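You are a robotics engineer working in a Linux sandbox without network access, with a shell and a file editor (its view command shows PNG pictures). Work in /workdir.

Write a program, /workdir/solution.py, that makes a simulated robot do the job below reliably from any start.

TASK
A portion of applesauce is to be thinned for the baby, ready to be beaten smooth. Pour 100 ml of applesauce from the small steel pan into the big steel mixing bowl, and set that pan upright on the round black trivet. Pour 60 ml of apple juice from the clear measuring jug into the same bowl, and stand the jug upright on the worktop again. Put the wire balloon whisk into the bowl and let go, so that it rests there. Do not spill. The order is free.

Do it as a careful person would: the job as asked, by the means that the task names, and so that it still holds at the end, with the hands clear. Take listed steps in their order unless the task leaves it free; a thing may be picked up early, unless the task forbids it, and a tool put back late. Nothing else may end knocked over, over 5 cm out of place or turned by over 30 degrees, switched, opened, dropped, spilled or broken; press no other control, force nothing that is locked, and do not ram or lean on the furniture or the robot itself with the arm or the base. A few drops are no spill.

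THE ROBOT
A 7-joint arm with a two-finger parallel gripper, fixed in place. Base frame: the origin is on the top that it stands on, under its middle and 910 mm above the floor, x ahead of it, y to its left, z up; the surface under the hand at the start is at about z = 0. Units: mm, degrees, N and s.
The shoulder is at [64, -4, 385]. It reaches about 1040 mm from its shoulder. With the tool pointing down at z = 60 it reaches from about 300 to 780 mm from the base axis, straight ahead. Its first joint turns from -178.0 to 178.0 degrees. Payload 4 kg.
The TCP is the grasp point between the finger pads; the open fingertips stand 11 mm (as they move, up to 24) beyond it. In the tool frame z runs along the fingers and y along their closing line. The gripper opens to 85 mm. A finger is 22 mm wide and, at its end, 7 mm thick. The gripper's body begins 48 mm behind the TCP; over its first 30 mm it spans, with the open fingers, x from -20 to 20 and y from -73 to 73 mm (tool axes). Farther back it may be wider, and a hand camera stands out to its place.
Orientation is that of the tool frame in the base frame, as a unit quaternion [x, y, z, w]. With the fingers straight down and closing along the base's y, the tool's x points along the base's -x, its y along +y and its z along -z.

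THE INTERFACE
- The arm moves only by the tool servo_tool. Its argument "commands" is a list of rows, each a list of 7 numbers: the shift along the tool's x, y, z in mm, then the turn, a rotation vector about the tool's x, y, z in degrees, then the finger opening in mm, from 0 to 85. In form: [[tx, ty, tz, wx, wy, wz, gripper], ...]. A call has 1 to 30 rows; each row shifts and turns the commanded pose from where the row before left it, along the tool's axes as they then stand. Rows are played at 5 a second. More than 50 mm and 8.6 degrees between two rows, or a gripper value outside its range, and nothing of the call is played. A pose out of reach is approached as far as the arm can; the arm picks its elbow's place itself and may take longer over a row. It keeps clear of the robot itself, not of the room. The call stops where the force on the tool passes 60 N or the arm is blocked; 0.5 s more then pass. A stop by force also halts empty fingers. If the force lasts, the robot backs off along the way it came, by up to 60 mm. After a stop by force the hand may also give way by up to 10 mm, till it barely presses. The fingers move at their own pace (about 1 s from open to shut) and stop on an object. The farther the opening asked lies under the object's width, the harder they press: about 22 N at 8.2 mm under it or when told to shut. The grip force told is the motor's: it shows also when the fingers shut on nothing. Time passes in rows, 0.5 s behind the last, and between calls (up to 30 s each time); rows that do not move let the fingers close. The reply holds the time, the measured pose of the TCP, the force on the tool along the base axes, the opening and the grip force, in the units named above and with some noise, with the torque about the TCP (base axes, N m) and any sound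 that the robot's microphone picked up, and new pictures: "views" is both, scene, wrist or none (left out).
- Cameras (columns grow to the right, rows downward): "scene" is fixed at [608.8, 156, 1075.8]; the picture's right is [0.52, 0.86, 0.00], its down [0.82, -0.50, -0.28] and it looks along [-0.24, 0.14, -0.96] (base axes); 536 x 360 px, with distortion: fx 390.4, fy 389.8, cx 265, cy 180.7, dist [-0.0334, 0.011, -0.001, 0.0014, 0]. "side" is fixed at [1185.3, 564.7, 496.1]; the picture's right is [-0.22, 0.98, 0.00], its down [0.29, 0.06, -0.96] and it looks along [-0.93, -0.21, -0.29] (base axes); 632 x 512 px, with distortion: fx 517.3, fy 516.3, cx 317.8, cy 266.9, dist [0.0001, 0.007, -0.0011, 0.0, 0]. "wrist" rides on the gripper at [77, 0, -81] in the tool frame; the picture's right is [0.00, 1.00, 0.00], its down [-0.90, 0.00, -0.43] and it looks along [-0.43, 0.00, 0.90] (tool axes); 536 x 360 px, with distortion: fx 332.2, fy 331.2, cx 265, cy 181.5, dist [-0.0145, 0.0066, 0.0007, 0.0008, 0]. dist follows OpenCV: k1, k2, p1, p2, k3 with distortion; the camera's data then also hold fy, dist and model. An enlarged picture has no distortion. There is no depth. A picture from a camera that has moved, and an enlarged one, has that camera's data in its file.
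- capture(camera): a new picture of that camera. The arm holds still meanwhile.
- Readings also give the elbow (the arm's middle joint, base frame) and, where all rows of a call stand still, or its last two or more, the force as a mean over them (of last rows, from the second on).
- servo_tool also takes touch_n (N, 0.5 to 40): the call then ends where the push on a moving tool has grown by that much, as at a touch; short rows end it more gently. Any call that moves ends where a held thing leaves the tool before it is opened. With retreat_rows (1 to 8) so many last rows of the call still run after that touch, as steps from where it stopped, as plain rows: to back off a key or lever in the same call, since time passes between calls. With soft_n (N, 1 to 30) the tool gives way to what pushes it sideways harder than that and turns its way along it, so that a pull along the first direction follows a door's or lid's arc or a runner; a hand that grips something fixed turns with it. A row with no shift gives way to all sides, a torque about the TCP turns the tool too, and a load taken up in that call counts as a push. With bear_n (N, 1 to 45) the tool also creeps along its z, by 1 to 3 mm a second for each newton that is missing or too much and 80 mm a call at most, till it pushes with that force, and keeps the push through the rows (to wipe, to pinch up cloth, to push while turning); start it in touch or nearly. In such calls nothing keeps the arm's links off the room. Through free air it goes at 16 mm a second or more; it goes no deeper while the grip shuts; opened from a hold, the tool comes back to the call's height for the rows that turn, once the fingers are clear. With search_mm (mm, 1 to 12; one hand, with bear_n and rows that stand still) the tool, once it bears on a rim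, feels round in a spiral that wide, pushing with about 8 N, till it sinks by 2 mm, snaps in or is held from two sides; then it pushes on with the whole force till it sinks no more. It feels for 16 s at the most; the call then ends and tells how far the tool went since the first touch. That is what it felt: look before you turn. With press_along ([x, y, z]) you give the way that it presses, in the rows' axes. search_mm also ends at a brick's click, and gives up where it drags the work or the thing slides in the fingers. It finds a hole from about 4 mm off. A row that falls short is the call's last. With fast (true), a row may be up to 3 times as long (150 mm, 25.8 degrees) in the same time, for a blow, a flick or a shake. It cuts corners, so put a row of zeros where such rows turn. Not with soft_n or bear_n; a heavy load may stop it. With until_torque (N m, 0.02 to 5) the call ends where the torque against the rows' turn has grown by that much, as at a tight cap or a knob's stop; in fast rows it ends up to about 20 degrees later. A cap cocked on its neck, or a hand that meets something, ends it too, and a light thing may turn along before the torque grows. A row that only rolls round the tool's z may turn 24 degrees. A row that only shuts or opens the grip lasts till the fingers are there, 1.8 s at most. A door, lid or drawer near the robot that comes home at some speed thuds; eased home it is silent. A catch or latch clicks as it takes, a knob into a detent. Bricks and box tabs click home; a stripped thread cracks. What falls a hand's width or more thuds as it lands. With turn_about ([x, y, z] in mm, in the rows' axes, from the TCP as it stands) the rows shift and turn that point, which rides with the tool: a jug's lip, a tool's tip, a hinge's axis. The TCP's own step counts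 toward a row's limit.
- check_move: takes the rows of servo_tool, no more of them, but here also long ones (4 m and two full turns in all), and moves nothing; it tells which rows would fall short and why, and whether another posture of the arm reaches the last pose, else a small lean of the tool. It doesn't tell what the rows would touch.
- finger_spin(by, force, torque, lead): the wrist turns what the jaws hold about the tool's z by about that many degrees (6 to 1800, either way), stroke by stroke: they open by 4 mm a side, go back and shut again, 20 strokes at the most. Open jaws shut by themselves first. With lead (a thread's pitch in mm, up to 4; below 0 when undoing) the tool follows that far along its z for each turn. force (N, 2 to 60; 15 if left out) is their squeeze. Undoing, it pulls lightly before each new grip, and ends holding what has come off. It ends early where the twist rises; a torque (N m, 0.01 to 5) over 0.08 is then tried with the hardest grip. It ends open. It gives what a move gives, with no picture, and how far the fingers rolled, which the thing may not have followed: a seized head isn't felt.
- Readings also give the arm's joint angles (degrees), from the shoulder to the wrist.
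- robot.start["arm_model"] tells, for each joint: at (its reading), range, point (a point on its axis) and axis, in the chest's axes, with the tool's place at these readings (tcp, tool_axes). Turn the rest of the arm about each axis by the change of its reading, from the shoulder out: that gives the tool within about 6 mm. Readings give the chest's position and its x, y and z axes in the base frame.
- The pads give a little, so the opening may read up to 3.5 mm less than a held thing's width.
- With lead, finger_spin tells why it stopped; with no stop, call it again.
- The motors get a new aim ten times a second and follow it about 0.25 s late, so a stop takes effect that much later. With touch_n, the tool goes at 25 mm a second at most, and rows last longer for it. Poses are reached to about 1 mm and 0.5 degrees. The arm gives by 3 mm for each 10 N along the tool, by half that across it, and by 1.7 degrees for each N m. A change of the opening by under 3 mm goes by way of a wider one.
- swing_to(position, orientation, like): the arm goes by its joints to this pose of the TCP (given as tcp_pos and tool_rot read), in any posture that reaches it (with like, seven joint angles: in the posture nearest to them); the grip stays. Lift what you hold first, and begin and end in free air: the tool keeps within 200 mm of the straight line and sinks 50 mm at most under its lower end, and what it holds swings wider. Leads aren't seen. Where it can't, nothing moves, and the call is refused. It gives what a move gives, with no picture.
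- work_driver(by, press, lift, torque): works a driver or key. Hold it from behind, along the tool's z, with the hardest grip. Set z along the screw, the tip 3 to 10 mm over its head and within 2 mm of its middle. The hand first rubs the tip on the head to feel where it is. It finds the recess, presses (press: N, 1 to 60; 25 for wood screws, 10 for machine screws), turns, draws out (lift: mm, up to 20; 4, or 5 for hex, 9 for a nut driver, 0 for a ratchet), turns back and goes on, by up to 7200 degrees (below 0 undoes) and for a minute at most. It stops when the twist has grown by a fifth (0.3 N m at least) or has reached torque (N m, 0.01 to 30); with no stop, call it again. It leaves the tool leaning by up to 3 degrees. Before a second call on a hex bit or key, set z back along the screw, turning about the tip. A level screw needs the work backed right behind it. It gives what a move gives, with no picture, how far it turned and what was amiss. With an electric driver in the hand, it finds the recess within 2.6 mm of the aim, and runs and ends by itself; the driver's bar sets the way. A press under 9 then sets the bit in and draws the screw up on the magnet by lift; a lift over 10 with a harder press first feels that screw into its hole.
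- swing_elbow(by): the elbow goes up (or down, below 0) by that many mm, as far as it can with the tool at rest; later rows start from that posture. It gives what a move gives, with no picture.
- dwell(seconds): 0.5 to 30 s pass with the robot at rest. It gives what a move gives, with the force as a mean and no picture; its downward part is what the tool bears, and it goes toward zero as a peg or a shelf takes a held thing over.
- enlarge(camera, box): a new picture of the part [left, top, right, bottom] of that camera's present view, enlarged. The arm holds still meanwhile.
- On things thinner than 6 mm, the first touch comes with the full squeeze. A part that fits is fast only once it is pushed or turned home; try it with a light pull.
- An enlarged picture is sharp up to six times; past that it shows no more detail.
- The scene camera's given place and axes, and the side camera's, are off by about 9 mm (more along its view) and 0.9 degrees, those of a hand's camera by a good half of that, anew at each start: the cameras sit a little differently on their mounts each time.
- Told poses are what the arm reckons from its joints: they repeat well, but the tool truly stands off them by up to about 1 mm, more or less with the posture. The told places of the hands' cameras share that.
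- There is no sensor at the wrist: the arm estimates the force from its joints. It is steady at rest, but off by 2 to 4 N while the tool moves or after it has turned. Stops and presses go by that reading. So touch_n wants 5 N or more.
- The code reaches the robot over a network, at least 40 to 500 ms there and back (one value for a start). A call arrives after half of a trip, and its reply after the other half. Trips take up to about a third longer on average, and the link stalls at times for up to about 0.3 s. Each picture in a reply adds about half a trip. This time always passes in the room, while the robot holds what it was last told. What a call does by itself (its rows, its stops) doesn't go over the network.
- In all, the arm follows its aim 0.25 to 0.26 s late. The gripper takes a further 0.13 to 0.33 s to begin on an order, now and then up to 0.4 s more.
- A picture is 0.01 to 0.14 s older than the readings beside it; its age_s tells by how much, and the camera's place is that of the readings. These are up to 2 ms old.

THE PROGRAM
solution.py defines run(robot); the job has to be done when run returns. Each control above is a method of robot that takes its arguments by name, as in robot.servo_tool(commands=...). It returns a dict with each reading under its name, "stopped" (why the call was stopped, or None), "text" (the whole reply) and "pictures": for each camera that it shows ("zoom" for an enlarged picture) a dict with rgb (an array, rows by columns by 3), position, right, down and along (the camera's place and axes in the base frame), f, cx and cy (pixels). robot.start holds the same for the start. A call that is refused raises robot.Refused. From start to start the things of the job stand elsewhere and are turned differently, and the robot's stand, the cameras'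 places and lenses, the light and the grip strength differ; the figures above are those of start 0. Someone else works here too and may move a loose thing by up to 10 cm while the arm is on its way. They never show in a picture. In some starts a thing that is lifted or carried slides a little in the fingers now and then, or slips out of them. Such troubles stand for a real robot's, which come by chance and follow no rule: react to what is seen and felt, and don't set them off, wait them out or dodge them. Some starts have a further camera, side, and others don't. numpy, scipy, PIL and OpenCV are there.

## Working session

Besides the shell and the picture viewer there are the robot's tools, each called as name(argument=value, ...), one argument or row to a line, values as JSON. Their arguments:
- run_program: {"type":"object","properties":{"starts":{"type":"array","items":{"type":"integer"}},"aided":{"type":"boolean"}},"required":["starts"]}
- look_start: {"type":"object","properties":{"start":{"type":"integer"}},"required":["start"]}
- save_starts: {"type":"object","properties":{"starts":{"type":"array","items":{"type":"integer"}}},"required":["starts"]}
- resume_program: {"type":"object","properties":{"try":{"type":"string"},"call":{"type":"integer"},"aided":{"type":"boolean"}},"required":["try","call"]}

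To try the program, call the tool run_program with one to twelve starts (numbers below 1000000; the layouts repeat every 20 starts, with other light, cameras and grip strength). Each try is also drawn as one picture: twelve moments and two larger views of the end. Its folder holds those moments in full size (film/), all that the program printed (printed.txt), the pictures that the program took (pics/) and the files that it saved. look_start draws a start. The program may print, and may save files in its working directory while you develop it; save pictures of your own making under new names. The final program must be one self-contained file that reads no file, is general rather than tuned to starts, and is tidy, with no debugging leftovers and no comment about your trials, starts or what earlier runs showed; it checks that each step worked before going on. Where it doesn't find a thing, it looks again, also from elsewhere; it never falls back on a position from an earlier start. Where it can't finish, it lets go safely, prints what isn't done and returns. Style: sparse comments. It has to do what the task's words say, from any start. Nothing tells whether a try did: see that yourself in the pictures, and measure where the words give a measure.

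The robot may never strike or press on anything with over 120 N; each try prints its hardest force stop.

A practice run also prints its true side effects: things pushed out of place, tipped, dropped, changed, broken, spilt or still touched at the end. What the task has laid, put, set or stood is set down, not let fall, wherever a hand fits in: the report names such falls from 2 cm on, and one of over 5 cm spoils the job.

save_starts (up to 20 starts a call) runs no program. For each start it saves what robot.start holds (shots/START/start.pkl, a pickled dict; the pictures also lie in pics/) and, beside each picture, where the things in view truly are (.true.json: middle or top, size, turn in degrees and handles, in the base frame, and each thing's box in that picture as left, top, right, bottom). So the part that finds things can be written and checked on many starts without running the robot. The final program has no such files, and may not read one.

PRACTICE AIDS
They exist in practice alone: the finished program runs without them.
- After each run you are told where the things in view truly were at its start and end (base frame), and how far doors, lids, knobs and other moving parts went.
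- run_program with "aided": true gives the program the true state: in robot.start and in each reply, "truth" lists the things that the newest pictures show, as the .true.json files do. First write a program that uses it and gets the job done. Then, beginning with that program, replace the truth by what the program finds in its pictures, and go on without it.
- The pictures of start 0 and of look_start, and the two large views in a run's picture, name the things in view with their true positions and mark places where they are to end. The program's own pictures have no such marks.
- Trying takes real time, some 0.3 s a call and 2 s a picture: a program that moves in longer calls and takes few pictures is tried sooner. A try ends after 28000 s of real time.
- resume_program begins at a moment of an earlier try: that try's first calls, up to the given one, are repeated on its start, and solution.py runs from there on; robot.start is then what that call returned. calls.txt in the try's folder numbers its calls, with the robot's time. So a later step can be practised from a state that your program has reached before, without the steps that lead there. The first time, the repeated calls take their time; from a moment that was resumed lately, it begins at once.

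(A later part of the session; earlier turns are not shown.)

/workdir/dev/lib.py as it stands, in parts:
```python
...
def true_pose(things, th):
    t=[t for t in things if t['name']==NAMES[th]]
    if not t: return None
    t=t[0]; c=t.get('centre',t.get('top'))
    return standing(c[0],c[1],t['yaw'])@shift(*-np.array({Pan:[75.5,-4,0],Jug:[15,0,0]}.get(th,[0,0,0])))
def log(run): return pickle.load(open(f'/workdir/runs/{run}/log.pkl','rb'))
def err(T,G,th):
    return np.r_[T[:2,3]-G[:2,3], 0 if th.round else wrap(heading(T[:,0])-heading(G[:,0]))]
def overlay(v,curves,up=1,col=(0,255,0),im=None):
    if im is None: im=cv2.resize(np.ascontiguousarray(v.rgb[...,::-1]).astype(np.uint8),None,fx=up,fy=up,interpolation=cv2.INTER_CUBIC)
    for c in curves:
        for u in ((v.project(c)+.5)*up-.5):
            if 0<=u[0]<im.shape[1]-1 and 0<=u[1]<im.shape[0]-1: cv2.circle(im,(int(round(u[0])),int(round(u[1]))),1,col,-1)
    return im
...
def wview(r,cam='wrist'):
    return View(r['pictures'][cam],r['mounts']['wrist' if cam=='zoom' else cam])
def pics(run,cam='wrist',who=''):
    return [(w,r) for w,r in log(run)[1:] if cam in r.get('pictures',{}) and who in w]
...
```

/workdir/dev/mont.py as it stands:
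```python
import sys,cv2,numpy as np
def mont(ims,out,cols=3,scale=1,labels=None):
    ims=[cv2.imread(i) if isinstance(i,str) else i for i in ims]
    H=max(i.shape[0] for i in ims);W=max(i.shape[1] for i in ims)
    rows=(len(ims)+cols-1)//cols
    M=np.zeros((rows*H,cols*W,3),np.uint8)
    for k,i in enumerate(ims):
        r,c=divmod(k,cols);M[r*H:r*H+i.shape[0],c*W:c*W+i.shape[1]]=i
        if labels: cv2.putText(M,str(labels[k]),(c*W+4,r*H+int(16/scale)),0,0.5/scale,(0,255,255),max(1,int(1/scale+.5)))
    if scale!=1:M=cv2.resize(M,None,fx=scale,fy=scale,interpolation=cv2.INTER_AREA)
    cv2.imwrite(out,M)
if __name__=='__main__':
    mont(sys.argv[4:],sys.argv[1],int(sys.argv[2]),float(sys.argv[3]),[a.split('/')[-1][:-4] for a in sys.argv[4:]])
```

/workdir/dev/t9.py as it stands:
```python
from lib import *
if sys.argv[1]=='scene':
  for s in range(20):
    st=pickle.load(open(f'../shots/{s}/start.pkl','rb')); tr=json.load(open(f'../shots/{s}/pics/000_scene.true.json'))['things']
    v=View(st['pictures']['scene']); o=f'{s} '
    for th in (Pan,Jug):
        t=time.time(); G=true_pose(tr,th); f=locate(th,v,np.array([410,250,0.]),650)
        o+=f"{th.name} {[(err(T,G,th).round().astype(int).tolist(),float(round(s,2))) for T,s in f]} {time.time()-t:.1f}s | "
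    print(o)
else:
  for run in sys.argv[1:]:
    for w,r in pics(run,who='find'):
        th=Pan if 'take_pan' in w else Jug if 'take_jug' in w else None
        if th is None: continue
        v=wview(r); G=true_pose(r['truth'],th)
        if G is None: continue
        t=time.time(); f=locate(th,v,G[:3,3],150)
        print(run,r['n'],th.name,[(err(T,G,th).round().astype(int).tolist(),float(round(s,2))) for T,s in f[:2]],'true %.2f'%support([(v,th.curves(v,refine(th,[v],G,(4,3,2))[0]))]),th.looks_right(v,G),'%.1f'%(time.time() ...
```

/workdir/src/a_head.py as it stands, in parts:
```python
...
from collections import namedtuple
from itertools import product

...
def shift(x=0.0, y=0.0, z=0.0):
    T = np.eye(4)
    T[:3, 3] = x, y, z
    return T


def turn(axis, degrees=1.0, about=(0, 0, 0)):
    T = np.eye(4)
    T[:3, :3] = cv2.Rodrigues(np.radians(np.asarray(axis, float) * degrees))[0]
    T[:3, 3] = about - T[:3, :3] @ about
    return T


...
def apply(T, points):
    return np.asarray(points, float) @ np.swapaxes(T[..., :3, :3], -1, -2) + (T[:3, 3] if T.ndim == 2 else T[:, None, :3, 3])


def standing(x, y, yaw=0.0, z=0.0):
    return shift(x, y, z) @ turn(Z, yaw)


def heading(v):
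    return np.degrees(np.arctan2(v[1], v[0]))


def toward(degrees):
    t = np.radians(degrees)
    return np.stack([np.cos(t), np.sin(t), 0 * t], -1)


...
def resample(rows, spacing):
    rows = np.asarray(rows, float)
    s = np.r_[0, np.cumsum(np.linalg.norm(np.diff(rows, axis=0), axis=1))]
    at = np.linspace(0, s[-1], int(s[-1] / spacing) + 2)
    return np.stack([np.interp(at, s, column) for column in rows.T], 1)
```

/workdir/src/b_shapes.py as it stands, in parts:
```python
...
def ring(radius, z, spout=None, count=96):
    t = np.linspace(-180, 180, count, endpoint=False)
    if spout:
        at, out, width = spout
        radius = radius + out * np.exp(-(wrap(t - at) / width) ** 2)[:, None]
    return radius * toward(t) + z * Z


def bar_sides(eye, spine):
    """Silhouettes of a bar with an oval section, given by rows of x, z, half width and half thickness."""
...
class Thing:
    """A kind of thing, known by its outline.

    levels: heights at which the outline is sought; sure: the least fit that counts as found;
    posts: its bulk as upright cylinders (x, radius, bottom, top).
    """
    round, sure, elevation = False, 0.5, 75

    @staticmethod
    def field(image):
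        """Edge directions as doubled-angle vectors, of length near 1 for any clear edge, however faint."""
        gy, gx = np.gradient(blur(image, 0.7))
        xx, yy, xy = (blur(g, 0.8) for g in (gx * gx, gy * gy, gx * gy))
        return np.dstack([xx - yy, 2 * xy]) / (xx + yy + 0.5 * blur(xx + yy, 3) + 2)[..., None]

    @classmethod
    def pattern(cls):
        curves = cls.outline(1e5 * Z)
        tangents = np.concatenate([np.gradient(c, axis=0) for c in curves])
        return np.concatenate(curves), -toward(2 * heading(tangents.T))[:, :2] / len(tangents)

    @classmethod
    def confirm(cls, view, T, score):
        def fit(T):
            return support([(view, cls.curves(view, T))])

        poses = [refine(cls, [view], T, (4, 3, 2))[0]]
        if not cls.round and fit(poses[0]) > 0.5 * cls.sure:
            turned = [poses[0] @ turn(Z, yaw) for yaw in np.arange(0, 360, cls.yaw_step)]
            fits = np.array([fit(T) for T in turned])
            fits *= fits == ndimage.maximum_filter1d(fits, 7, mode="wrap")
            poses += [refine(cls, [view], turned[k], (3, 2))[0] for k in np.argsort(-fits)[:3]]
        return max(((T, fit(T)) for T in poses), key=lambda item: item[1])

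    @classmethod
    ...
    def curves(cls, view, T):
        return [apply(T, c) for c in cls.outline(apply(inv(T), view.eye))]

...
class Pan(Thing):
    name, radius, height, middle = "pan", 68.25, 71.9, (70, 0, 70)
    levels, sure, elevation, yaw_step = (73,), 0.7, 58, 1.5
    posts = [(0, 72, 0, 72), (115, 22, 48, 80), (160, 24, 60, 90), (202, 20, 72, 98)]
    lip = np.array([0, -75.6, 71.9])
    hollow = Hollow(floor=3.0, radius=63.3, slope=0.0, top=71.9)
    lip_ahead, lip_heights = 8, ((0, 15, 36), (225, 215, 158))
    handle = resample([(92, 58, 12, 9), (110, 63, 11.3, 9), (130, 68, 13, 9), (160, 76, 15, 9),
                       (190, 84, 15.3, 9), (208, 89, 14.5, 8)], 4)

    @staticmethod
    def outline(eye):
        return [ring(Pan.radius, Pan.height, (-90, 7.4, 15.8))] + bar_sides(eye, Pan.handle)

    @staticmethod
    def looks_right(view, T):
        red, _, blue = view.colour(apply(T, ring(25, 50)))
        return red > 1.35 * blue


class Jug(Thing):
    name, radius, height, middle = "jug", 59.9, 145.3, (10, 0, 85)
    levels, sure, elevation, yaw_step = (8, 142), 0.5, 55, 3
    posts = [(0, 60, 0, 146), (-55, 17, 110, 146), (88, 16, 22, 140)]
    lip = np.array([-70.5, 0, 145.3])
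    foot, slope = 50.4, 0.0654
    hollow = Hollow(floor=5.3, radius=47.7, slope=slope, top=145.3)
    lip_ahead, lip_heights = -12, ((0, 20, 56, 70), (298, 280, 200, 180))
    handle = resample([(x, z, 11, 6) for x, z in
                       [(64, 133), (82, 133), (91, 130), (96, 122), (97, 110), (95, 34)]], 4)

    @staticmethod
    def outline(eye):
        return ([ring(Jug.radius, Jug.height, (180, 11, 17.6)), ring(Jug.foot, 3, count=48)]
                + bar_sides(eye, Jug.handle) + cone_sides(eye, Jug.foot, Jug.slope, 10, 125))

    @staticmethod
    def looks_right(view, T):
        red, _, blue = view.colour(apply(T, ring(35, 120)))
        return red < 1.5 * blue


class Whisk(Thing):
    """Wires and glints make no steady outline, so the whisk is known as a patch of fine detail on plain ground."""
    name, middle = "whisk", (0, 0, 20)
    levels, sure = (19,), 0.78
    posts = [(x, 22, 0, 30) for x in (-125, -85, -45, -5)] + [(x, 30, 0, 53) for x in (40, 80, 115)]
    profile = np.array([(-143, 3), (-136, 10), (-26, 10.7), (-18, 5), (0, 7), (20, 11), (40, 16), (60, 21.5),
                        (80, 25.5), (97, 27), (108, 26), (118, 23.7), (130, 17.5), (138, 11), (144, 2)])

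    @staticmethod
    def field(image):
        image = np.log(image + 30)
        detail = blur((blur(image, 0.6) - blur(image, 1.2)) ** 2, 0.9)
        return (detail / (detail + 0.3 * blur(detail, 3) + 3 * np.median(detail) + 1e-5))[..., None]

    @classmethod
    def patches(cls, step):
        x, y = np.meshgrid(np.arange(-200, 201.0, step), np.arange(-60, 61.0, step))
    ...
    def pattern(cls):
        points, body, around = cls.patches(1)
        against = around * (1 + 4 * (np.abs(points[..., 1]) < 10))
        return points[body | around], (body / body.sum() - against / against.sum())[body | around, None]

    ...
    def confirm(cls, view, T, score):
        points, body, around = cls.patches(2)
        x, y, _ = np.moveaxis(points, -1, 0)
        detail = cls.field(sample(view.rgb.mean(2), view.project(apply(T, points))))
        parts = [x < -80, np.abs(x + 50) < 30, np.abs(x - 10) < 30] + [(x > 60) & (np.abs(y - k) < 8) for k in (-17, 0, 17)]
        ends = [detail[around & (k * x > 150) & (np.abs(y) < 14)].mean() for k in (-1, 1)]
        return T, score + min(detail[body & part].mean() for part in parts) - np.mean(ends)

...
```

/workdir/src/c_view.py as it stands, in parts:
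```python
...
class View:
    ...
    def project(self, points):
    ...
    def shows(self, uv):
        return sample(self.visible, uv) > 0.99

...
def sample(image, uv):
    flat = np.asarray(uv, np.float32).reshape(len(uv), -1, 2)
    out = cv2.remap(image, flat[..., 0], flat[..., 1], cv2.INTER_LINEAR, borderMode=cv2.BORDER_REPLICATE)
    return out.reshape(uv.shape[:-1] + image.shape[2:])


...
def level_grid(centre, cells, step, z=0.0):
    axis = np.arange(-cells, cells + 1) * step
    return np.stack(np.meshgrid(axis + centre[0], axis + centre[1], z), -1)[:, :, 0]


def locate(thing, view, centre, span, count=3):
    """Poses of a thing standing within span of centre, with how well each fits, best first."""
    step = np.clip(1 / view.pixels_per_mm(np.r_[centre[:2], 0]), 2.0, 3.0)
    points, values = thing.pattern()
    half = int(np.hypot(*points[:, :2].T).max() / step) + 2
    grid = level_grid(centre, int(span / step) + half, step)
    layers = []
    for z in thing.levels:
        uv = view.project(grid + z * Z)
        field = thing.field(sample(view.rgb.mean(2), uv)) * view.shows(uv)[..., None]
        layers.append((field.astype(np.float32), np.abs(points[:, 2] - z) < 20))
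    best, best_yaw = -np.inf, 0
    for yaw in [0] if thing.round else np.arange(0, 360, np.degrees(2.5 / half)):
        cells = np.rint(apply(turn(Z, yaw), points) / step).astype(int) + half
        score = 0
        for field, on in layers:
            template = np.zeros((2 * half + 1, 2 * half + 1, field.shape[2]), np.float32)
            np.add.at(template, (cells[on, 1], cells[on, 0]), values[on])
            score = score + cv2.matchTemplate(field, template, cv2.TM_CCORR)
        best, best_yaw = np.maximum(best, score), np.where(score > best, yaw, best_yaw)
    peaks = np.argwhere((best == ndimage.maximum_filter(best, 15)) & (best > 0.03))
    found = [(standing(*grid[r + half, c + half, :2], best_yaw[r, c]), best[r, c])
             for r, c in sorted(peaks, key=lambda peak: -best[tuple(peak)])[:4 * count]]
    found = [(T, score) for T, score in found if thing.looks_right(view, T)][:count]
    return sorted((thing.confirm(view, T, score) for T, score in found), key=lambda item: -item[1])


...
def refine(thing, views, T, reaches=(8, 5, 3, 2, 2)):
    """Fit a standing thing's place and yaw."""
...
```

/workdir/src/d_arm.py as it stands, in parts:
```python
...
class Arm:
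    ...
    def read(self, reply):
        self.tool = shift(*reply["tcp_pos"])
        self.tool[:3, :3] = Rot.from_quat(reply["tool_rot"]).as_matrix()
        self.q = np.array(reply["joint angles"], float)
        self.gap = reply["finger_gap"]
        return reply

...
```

```bash
cd /workdir && python3 - <<'E'
p='src/b_shapes.py'; s=open(p).read()
old=s[s.index("    @classmethod\n    def pattern(cls):\n        curves"):s.index("    @classmethod\n    def confirm(cls, view, T, score):\n        def fit")]
s=s.replace(old,'''    @classmethod
    def pattern(cls, view, T):
        """The outline as it falls on the nearest of the levels, with the field's value wanted at each point."""
        points, tangents = [], []
        for curve in cls.curves(view, T):
            level = min(cls.levels, key=lambda z: abs(z - curve[:, 2].mean()))
            points.append(view.eye + (curve - view.eye) * (view.eye[2] - level) / (view.eye[2] - curve[:, 2:]))
            tangents.append(np.gradient(points[-1], axis=0))
        tangents = np.concatenate(tangents)
        return np.concatenate(points), -toward(2 * heading(tangents.T))[:, :2] / len(tangents)

''')
s=s.replace('''    @classmethod
    def patches(cls, step):''','''    @classmethod
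    @cache
    def patches(cls, step):''')
s=s.replace('''    def pattern(cls):
        points, body, around = cls.patches(1)''','''    def pattern(cls, view, T):
        points, body, around = cls.patches(1)''').replace("return points[body | around], (body","return apply(T, points[body | around]), (body")
open(p,'w').write(s)
p='src/a_head.py'; s=open(p).read()
s=s.replace("from itertools","from functools import cache\nfrom itertools")
open(p,'w').write(s)
p='src/c_view.py'; s=open(p).read()
old=s[s.index("    points, values = thing.pattern()"):s.index("        best, best_yaw = np.maximum")]
s=s.replace(old,'''    yaws = [0] if thing.round else np.arange(0, 360, thing.yaw_step)
    patterns = [thing.pattern(view, standing(*centre[:2], yaw)) for yaw in yaws]
    half = int(max(np.abs(points - centre)[:, :2].max() for points, _ in patterns) / step) + 2
    grid = level_grid(centre, int(span / step) + half, step)
    fields = {}
    for z in thing.levels:
        uv = view.project(grid + z * Z)
        fields[z] = np.float32(thing.field(sample(view.rgb.mean(2), uv)) * view.shows(uv)[..., None])
    best, best_yaw = -np.inf, 0
    for yaw, (points, values) in zip(yaws, patterns):
        cells = np.rint((points - centre) / step).astype(int) + half
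        score = 0
        for z, field in fields.items():
            on = np.abs(points[:, 2] - z) < 1
            template = np.zeros((2 * half + 1, 2 * half + 1, field.shape[2]), np.float32)
            np.add.at(template, (cells[on, 1], cells[on, 0]), values[on])
            score = score + cv2.matchTemplate(field, template, cv2.TM_CCORR)
''')
open(p,'w').write(s)
E
python3 --version
cd dev; sed -i 's/^if sys.argv\[1\]==.scene.:/def conf(cls,view,T,score):\n    T,_=refine(cls,[view],T,(4,3,2)); return T,support([(view,cls.curves(view,T))])\nThing.confirm=classmethod(conf)\nif sys.argv[1]=="scene":/' t9.py; sed -i 's/float(round(s,2))/round(float(s),2)/' t9.py; export OMP_NUM_THREADS=1 OPENBLAS_NUM_THREADS=1; (python3 t9.py scene > /tmp/a.txt & python3 t9.py 010_start{4,0,5,7} > /tmp/b.txt; wait); cat /tmp/a.txt | sed 's/, /,/g;s/010_start//'; cat /tmp/b.txt | sed 's/, /,/g;s/010_start//;s/),(\[.*\],/) /' | grep -v "true 0.00" | paste - -
```

```text
Python 3.13.15
0 pan [([-15,7,0],0.94)] 6.6s | jug [([-11,12,0],0.88),([-162,-599,-68],0.35),([-375,-714,114],0.3)] 8.2s | 
1 pan [([2,-13,0],0.95)] 5.7s | jug [([4,-24,-1],0.88),([-184,-699,-123],0.47),([-227,-613,-4],0.37)] 7.3s | 
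2 pan [([12,7,0],0.96)] 10.0s | jug [([10,0,-2],0.77),([-155,-727,-42],0.32),([-218,-162,-16],0.3)] 8.9s | 
3 pan [([23,-20,0],0.93)] 6.1s | jug [([13,-17,-71],0.6),([-246,-266,168],0.36),([-376,-794,-5],0.34)] 10.0s | 
4 pan [([-2,1,1],0.89)] 8.8s | jug [([-5,-7,-15],0.62),([-31,-472,-105],0.4),([-107,-310,18],0.4)] 11.8s | 
5 pan [([-18,-4,0],0.95)] 6.4s | jug [([-16,-11,-66],0.67),([-432,-814,-46],0.3),([-414,-481,2],0.27)] 12.1s | 
6 pan [([-6,-3,1],0.99)] 8.3s | jug [([-10,-10,-1],0.81),([-402,-799,-140],0.34),([-279,-568,-169],0.31)] 9.0s | 
7 pan [] 5.4s | jug [([5,-7,32],0.58),([-166,-625,56],0.31),([-119,-704,162],0.3)] 8.3s | 
8 pan [([-13,-2,1],0.97),([74,145,117],0.45)] 8.2s | jug [([-14,-10,-74],0.55),([-330,-622,-41],0.35),([-499,-818,15],0.27)] 11.5s | 
9 pan [([0,15,1],0.84),([42,10,-76],0.62)] 4.9s | jug [([-6,11,61],0.71),([-49,-480,142],0.52),([-155,-344,-150],0.36)] 11.0s | 
10 pan [([-9,23,0],0.92),([-3,586,-168],0.55)] 11.7s | jug [([-9,21,0],0.9),([-362,-712,175],0.37),([-189,-564,-157],0.28)] 15.3s | 
11 pan [([-9,-5,0],0.95)] 6.1s | jug [([-3,-3,1],0.91),([-109,-370,-88],0.42),([-405,-732,-42],0.29)] 6.1s | 
12 pan [([3,-9,0],0.74)] 5.6s | jug [([-3,-14,126],0.61),([-219,-77,-139],0.46),([-589,79,85],0.45)] 10.1s | 
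13 pan [([-3,-2,1],0.96)] 4.1s | jug [([-4,-4,0],0.83),([-210,-626,71],0.42),([-200,-1053,-60],0.21)] 7.3s | 
14 pan [([-8,-21,1],0.99)] 5.0s | jug [([-9,-19,2],0.87),([-126,-343,56],0.34),([-437,-769,-13],0.26)] 7.0s | 
15 pan [([22,-5,0],0.9)] 5.1s | jug [([13,-2,21],0.7),([-209,-78,97],0.37),([-60,-310,-1],0.35)] 7.0s | 
16 pan [([1,15,1],0.94)] 4.5s | jug [([-1,18,1],0.92),([-122,-296,-89],0.41),([-271,-65,22],0.4)] 7.0s | 
17 pan [([-8,8,0],0.92)] 6.9s | jug [([-13,8,177],0.57),([-128,-349,-30],0.32),([-204,-813,20],0.28)] 11.2s | 
18 pan [([12,10,-1],1.0)] 5.0s | jug [([14,22,0],0.9),([-196,-120,-59],0.34),([-391,-720,-151],0.27)] 7.1s | 
19 pan [([-17,-8,0],0.96)] 5.5s | jug [([-14,-11,72],0.6),([-120,-322,169],0.28),([-196,-863,-97],0.22)] 9.2s | 
4 13 pan [([-1,1,0],0.74) 0.38)] true 0.74 True 2.2	4 16 pan [([0,0,0],0.98)] true 0.97 True 2.2
4 22 pan [] true 0.35 False 2.5	4 26 jug [([-1,1,-1],0.78) 0.26)] true 0.76 True 1.9
4 39 jug [([0,0,1],0.84) 0.32)] true 0.84 True 1.8	4 52 jug [([0,0,-1],0.74) 0.24)] true 0.74 True 2.1
4 65 jug [([-1,0,0],0.86) 0.28)] true 0.86 True 1.6	4 74 jug [([-1,0,0],0.87) 0.27)] true 0.86 True 1.6
4 87 jug [([-1,0,1],0.64) 0.22)] true 0.62 True 1.7	4 97 jug [([-1,1,-1],0.75) 0.33)] true 0.74 True 1.7
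4 110 jug [([0,0,1],0.8) 0.27)] true 0.80 True 1.6	4 123 jug [([0,0,1],0.78) 0.29)] true 0.78 True 1.6
4 136 jug [([0,1,1],0.84) 0.3)] true 0.84 True 1.6	4 149 jug [([0,0,2],0.78) 0.29)] true 0.78 True 1.6
4 158 jug [([0,1,0],0.73) 0.3)] true 0.72 True 2.0	4 171 jug [([0,0,0],0.77) 0.4)] true 0.77 True 3.0
4 184 jug [([0,0,0],0.82) 0.36)] true 0.82 True 2.8	0 10 pan [([-2,2,1],0.93)] true 0.93 True 3.8
0 15 pan [([0,2,1],0.92)] true 0.93 True 3.8	0 20 pan [([-1,2,1],0.93)] true 0.94 True 3.7
0 25 pan [([0,2,1],0.95)] true 0.94 True 3.4	0 30 pan [([-2,2,1],0.95)] true 0.96 True 2.6
0 43 jug [([-1,0,1],0.75) 0.24)] true 0.76 True 1.8	0 57 jug [([-1,0,-1],0.76) 0.25)] true 0.75 True 1.6
0 70 jug [([0,1,0],0.75) 0.28)] true 0.75 True 1.5	0 83 jug [([-1,1,-1],0.75) 0.28)] true 0.74 True 1.6
0 96 jug [([-1,1,-1],0.77) 0.21)] true 0.77 True 1.8	0 109 jug [([-1,0,0],0.71) 0.34)] true 0.70 True 2.3
0 120 jug [([-1,0,0],0.76) 0.35)] true 0.76 True 2.0	5 11 pan [([-2,0,0],0.97) 0.23)] true 0.97 True 2.5
5 13 pan [([-2,1,0],0.96)] true 0.97 True 2.1	5 16 pan [([-1,0,0],0.96)] true 0.97 True 2.2
5 26 jug [([0,0,15],0.57) 0.3)] true 0.61 True 1.9	5 39 jug [([0,1,0],0.77) 0.26)] true 0.75 True 1.7
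5 52 jug [([0,0,0],0.69) 0.29)] true 0.68 True 2.0	5 65 jug [([-1,0,0],0.67) 0.29)] true 0.67 True 1.7
5 78 jug [([0,0,0],0.72) 0.31)] true 0.72 True 1.7	5 93 jug [([0,0,-1],0.7) 0.27)] true 0.70 True 1.7
5 106 jug [([-1,1,0],0.69) 0.25)] true 0.69 True 1.8	7 12 pan [([0,1,-1],0.75)] true 0.75 True 2.4
7 14 pan [([-1,2,0],0.94)] true 0.94 True 2.6	7 26 pan [([-1,-1,0],0.95)] true 0.94 True 2.1
7 29 pan [([0,-1,0],0.94)] true 0.97 True 2.2	7 36 pan [([-2,0,0],0.97)] true 0.97 True 2.0
7 42 pan [([-1,0,0],0.96)] true 0.96 True 2.2	7 45 pan [([-3,0,0],0.86) 0.44)] true 0.86 True 2.9
7 52 jug [([0,4,1],0.79) 0.43)] true 0.79 True 3.9	7 60 jug [([-3,-2,2],0.58) 0.51)] true 0.58 True 3.5
7 62 jug [([-2,1,1],0.65) 0.64)] true 0.66 True 3.1	7 64 jug [([-2,0,1],0.82) 0.16)] true 0.82 True 1.9
7 67 jug [([-1,0,-72],0.41) 0.16)] true 0.35 True 2.1	7 74 jug [([0,1,1],0.83) 0.3)] true 0.83 True 1.9
7 79 jug [([0,1,2],0.83) 0.19)] true 0.83 True 2.5	7 86 jug [([0,1,1],0.8) 0.22)] true 0.80 True 2.6
7 91 jug [([0,1,2],0.84) 0.33)] true 0.84 True 2.0	
```

```bash
cd /workdir && python3 - <<'E'
p='src/b_shapes.py'; s=open(p).read()
s=s.replace("(73,), 0.7, 58, 1.5","(73,), 0.7, 70, 2").replace("(8, 142), 0.5, 55, 3","(8, 142), 0.55, 55, 4")
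s=s.replace("    levels, sure = (19,), 0.78","    levels, sure, yaw_step = (19,), 0.78, 2")
s=s.replace("round, sure, elevation = False, 0.5, 75","round, sure, elevation = False, 0.5, 86")
s=s.replace('''    @staticmethod
    def field(image):
        image = np.log''','''    handle = resample([(x, 20 + 0.07 * x, 10.7, 10.7) for x in (-128, -32)], 2.5)

    @staticmethod
    def outline(eye):
        return bar_sides(eye, Whisk.handle)

    @staticmethod
    def field(image):
        image = np.log''').replace("(144, 2)])\n\n    handle","(144, 2)])\n    handle")
open(p,'w').write(s)
E
cd dev; export OMP_NUM_THREADS=1; python3 - <<'E'
from lib import *
ims=[];lab=[]
for run,ns in (('010_start4',(196,198,204,206)),('010_start0',(143,145))):
    for w,r in pics(run):
        if r['n'] in ns:
            v=wview(r); G=true_pose(r['truth'],Whisk); T,f=refine(Whisk,[v],G)
            print(r['n'],err(T,G,Whisk),f,[t for t in r['truth'] if t['name']=='whisk'])
            ends=[apply(G@shift(x,0,20+.07*x)@turn(Y,86),ring(rr,0,count=24)) for x,rr in ((-135,10.7),(-25,10.7))]
            im=overlay(v,Whisk.curves(v,G)+ends,up=2); u=(2*v.project(apply(G,(-60,0,15)))).astype(int)
            im=cv2.copyMakeBorder(im,300,300,300,300,0)[u[1]+300-260:u[1]+300+260,u[0]+300-220:u[0]+300+220]
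            ims.append(im); lab.append(f"{run} {r['n']}")
mont(ims,'/tmp/m.png',3,1,lab)
for w,r in log('010_start0')[-12:]: print(r['n'],w[-30:],r.get('tcp_pos'),r.get('ft_force'),r['stopped'],[{k:v for k,v in t.items() if k in('centre','yaw','tilt','foot_top_z')} for t in r['truth'] if t['name']=='whisk'])
E
```

```text
196 [-2.12 -2.25  0.8 ] 0.975 [{'name': 'whisk', 'centre': [510.0, 420.0, 27.0], 'size': [289.0, 56.0, 53.0], 'yaw': -90.0, 'tilt': 0, 'foot_top_z': [0.0, 53.0], 'handles': [[508.0, 500.0, 14.0]]}]
198 [ 0. -0. -0.] 0.4934875965118408 [{'name': 'whisk', 'centre': [456.0, 353.0, 27.0], 'size': [289.0, 56.0, 53.0], 'yaw': -91.0, 'tilt': 0, 'foot_top_z': [0.0, 53.0], 'handles': [[456.0, 433.0, 14.0]]}]
204 [-4.87  0.04 -4.92] 0.775 [{'name': 'whisk', 'centre': [456.0, 353.0, 27.0], 'size': [289.0, 56.0, 53.0], 'yaw': -91.0, 'tilt': 0, 'foot_top_z': [0.0, 53.0], 'handles': [[456.0, 433.0, 14.0]]}]
206 [-4.89  1.01 -0.59] 0.775 [{'name': 'whisk', 'centre': [456.0, 353.0, 27.0], 'size': [289.0, 56.0, 53.0], 'yaw': -91.0, 'tilt': 0, 'foot_top_z': [0.0, 53.0], 'handles': [[456.0, 433.0, 14.0]]}]
143 [ 5.61 -0.81 -1.88] 0.8375 [{'name': 'whisk', 'centre': [448.0, 450.0, 14.0], 'size': [289.0, 56.0, 53.0], 'yaw': -91.0, 'tilt': 172, 'foot_top_z': [-34.0, 61.0], 'handles': [[451.0, 531.0, 14.0]]}]
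145 [ -1.24 -44.37  -0.49] 1.0 [{'name': 'whisk', 'centre': [448.0, 450.0, 14.0], 'size': [289.0, 56.0, 53.0], 'yaw': -91.0, 'tilt': 172, 'foot_top_z': [-34.0, 61.0], 'handles': [[451.0, 531.0, 14.0]]}]
149 main>_run_code>whisk>lift>move [450.4, 559.3, 56.1] [-0.4, -2.6, -3.4] None [{'centre': [451.0, 450.0, 43.0], 'yaw': -89.0, 'tilt': 172, 'foot_top_z': [-5.0, 90.0]}]
150 main>_run_code>whisk>lift>move [448.5, 558.8, 198.0] [2.3, 0.1, -3.8] None [{'centre': [451.0, 451.0, 169.0], 'yaw': -88.0, 'tilt': 174, 'foot_top_z': [138.0, 200.0]}]
151 rrive>bring_whisk>carry>travel [242.6, 508.6, 290.6] [1.5, -0.7, -2.4] None [{'centre': [279.0, 447.0, 205.0], 'yaw': -60.0, 'tilt': 145, 'foot_top_z': [98.0, 311.0]}]
152 n_code>whisk>arrive>watch>look [242.7, 508.9, 290.4] [1.5, -1.0, -2.7] None [{'centre': [279.0, 447.0, 205.0], 'yaw': -60.0, 'tilt': 145, 'foot_top_z': [98.0, 311.0]}]
153 de>whisk>arrive>watch>overview None None None [{'centre': [279.0, 447.0, 205.0], 'yaw': -60.0, 'tilt': 145, 'foot_top_z': [98.0, 311.0]}]
154 rrive>bring_whisk>carry>travel [227.4, 517.1, 291.0] [1.8, 0.6, -3.3] None [{'centre': [264.0, 455.0, 205.0], 'yaw': -60.0, 'tilt': 145, 'foot_top_z': [99.0, 312.0]}]
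155 n_code>whisk>arrive>watch>look [227.7, 517.1, 291.1] [1.9, 0.6, -3.3] None [{'centre': [264.0, 455.0, 205.0], 'yaw': -60.0, 'tilt': 145, 'foot_top_z': [99.0, 312.0]}]
156 de>whisk>arrive>watch>overview None None None [{'centre': [264.0, 455.0, 205.0], 'yaw': -60.0, 'tilt': 145, 'foot_top_z': [99.0, 312.0]}]
157 >_run_code>whisk>set_down>move [228.6, 517.8, 176.3] [0.4, -2.8, 1.7] None [{'centre': [265.0, 454.0, 93.0], 'yaw': -60.0, 'tilt': 146, 'foot_top_z': [-11.0, 196.0]}]
158 >_run_code>whisk>set_down>move [229.2, 517.0, 158.3] [0.2, 1.7, 2.9] None [{'centre': [270.0, 445.0, 86.0], 'yaw': -60.0, 'tilt': 153, 'foot_top_z': [-5.0, 176.0]}]
159 >whisk>set_down>let_go>fingers [229.0, 517.2, 158.0] [0.3, 1.7, -1.7] None [{'centre': [276.0, 440.0, 87.0], 'yaw': -58.0, 'tilt': 148, 'foot_top_z': [-12.0, 186.0]}]
160 whisk>set_down>let_go>withdraw [249.7, 482.5, 231.2] [1.5, 2.4, -3.6] None [{'centre': [276.0, 440.0, 87.0], 'yaw': -58.0, 'tilt': 148, 'foot_top_z': [-12.0, 186.0]}]
```

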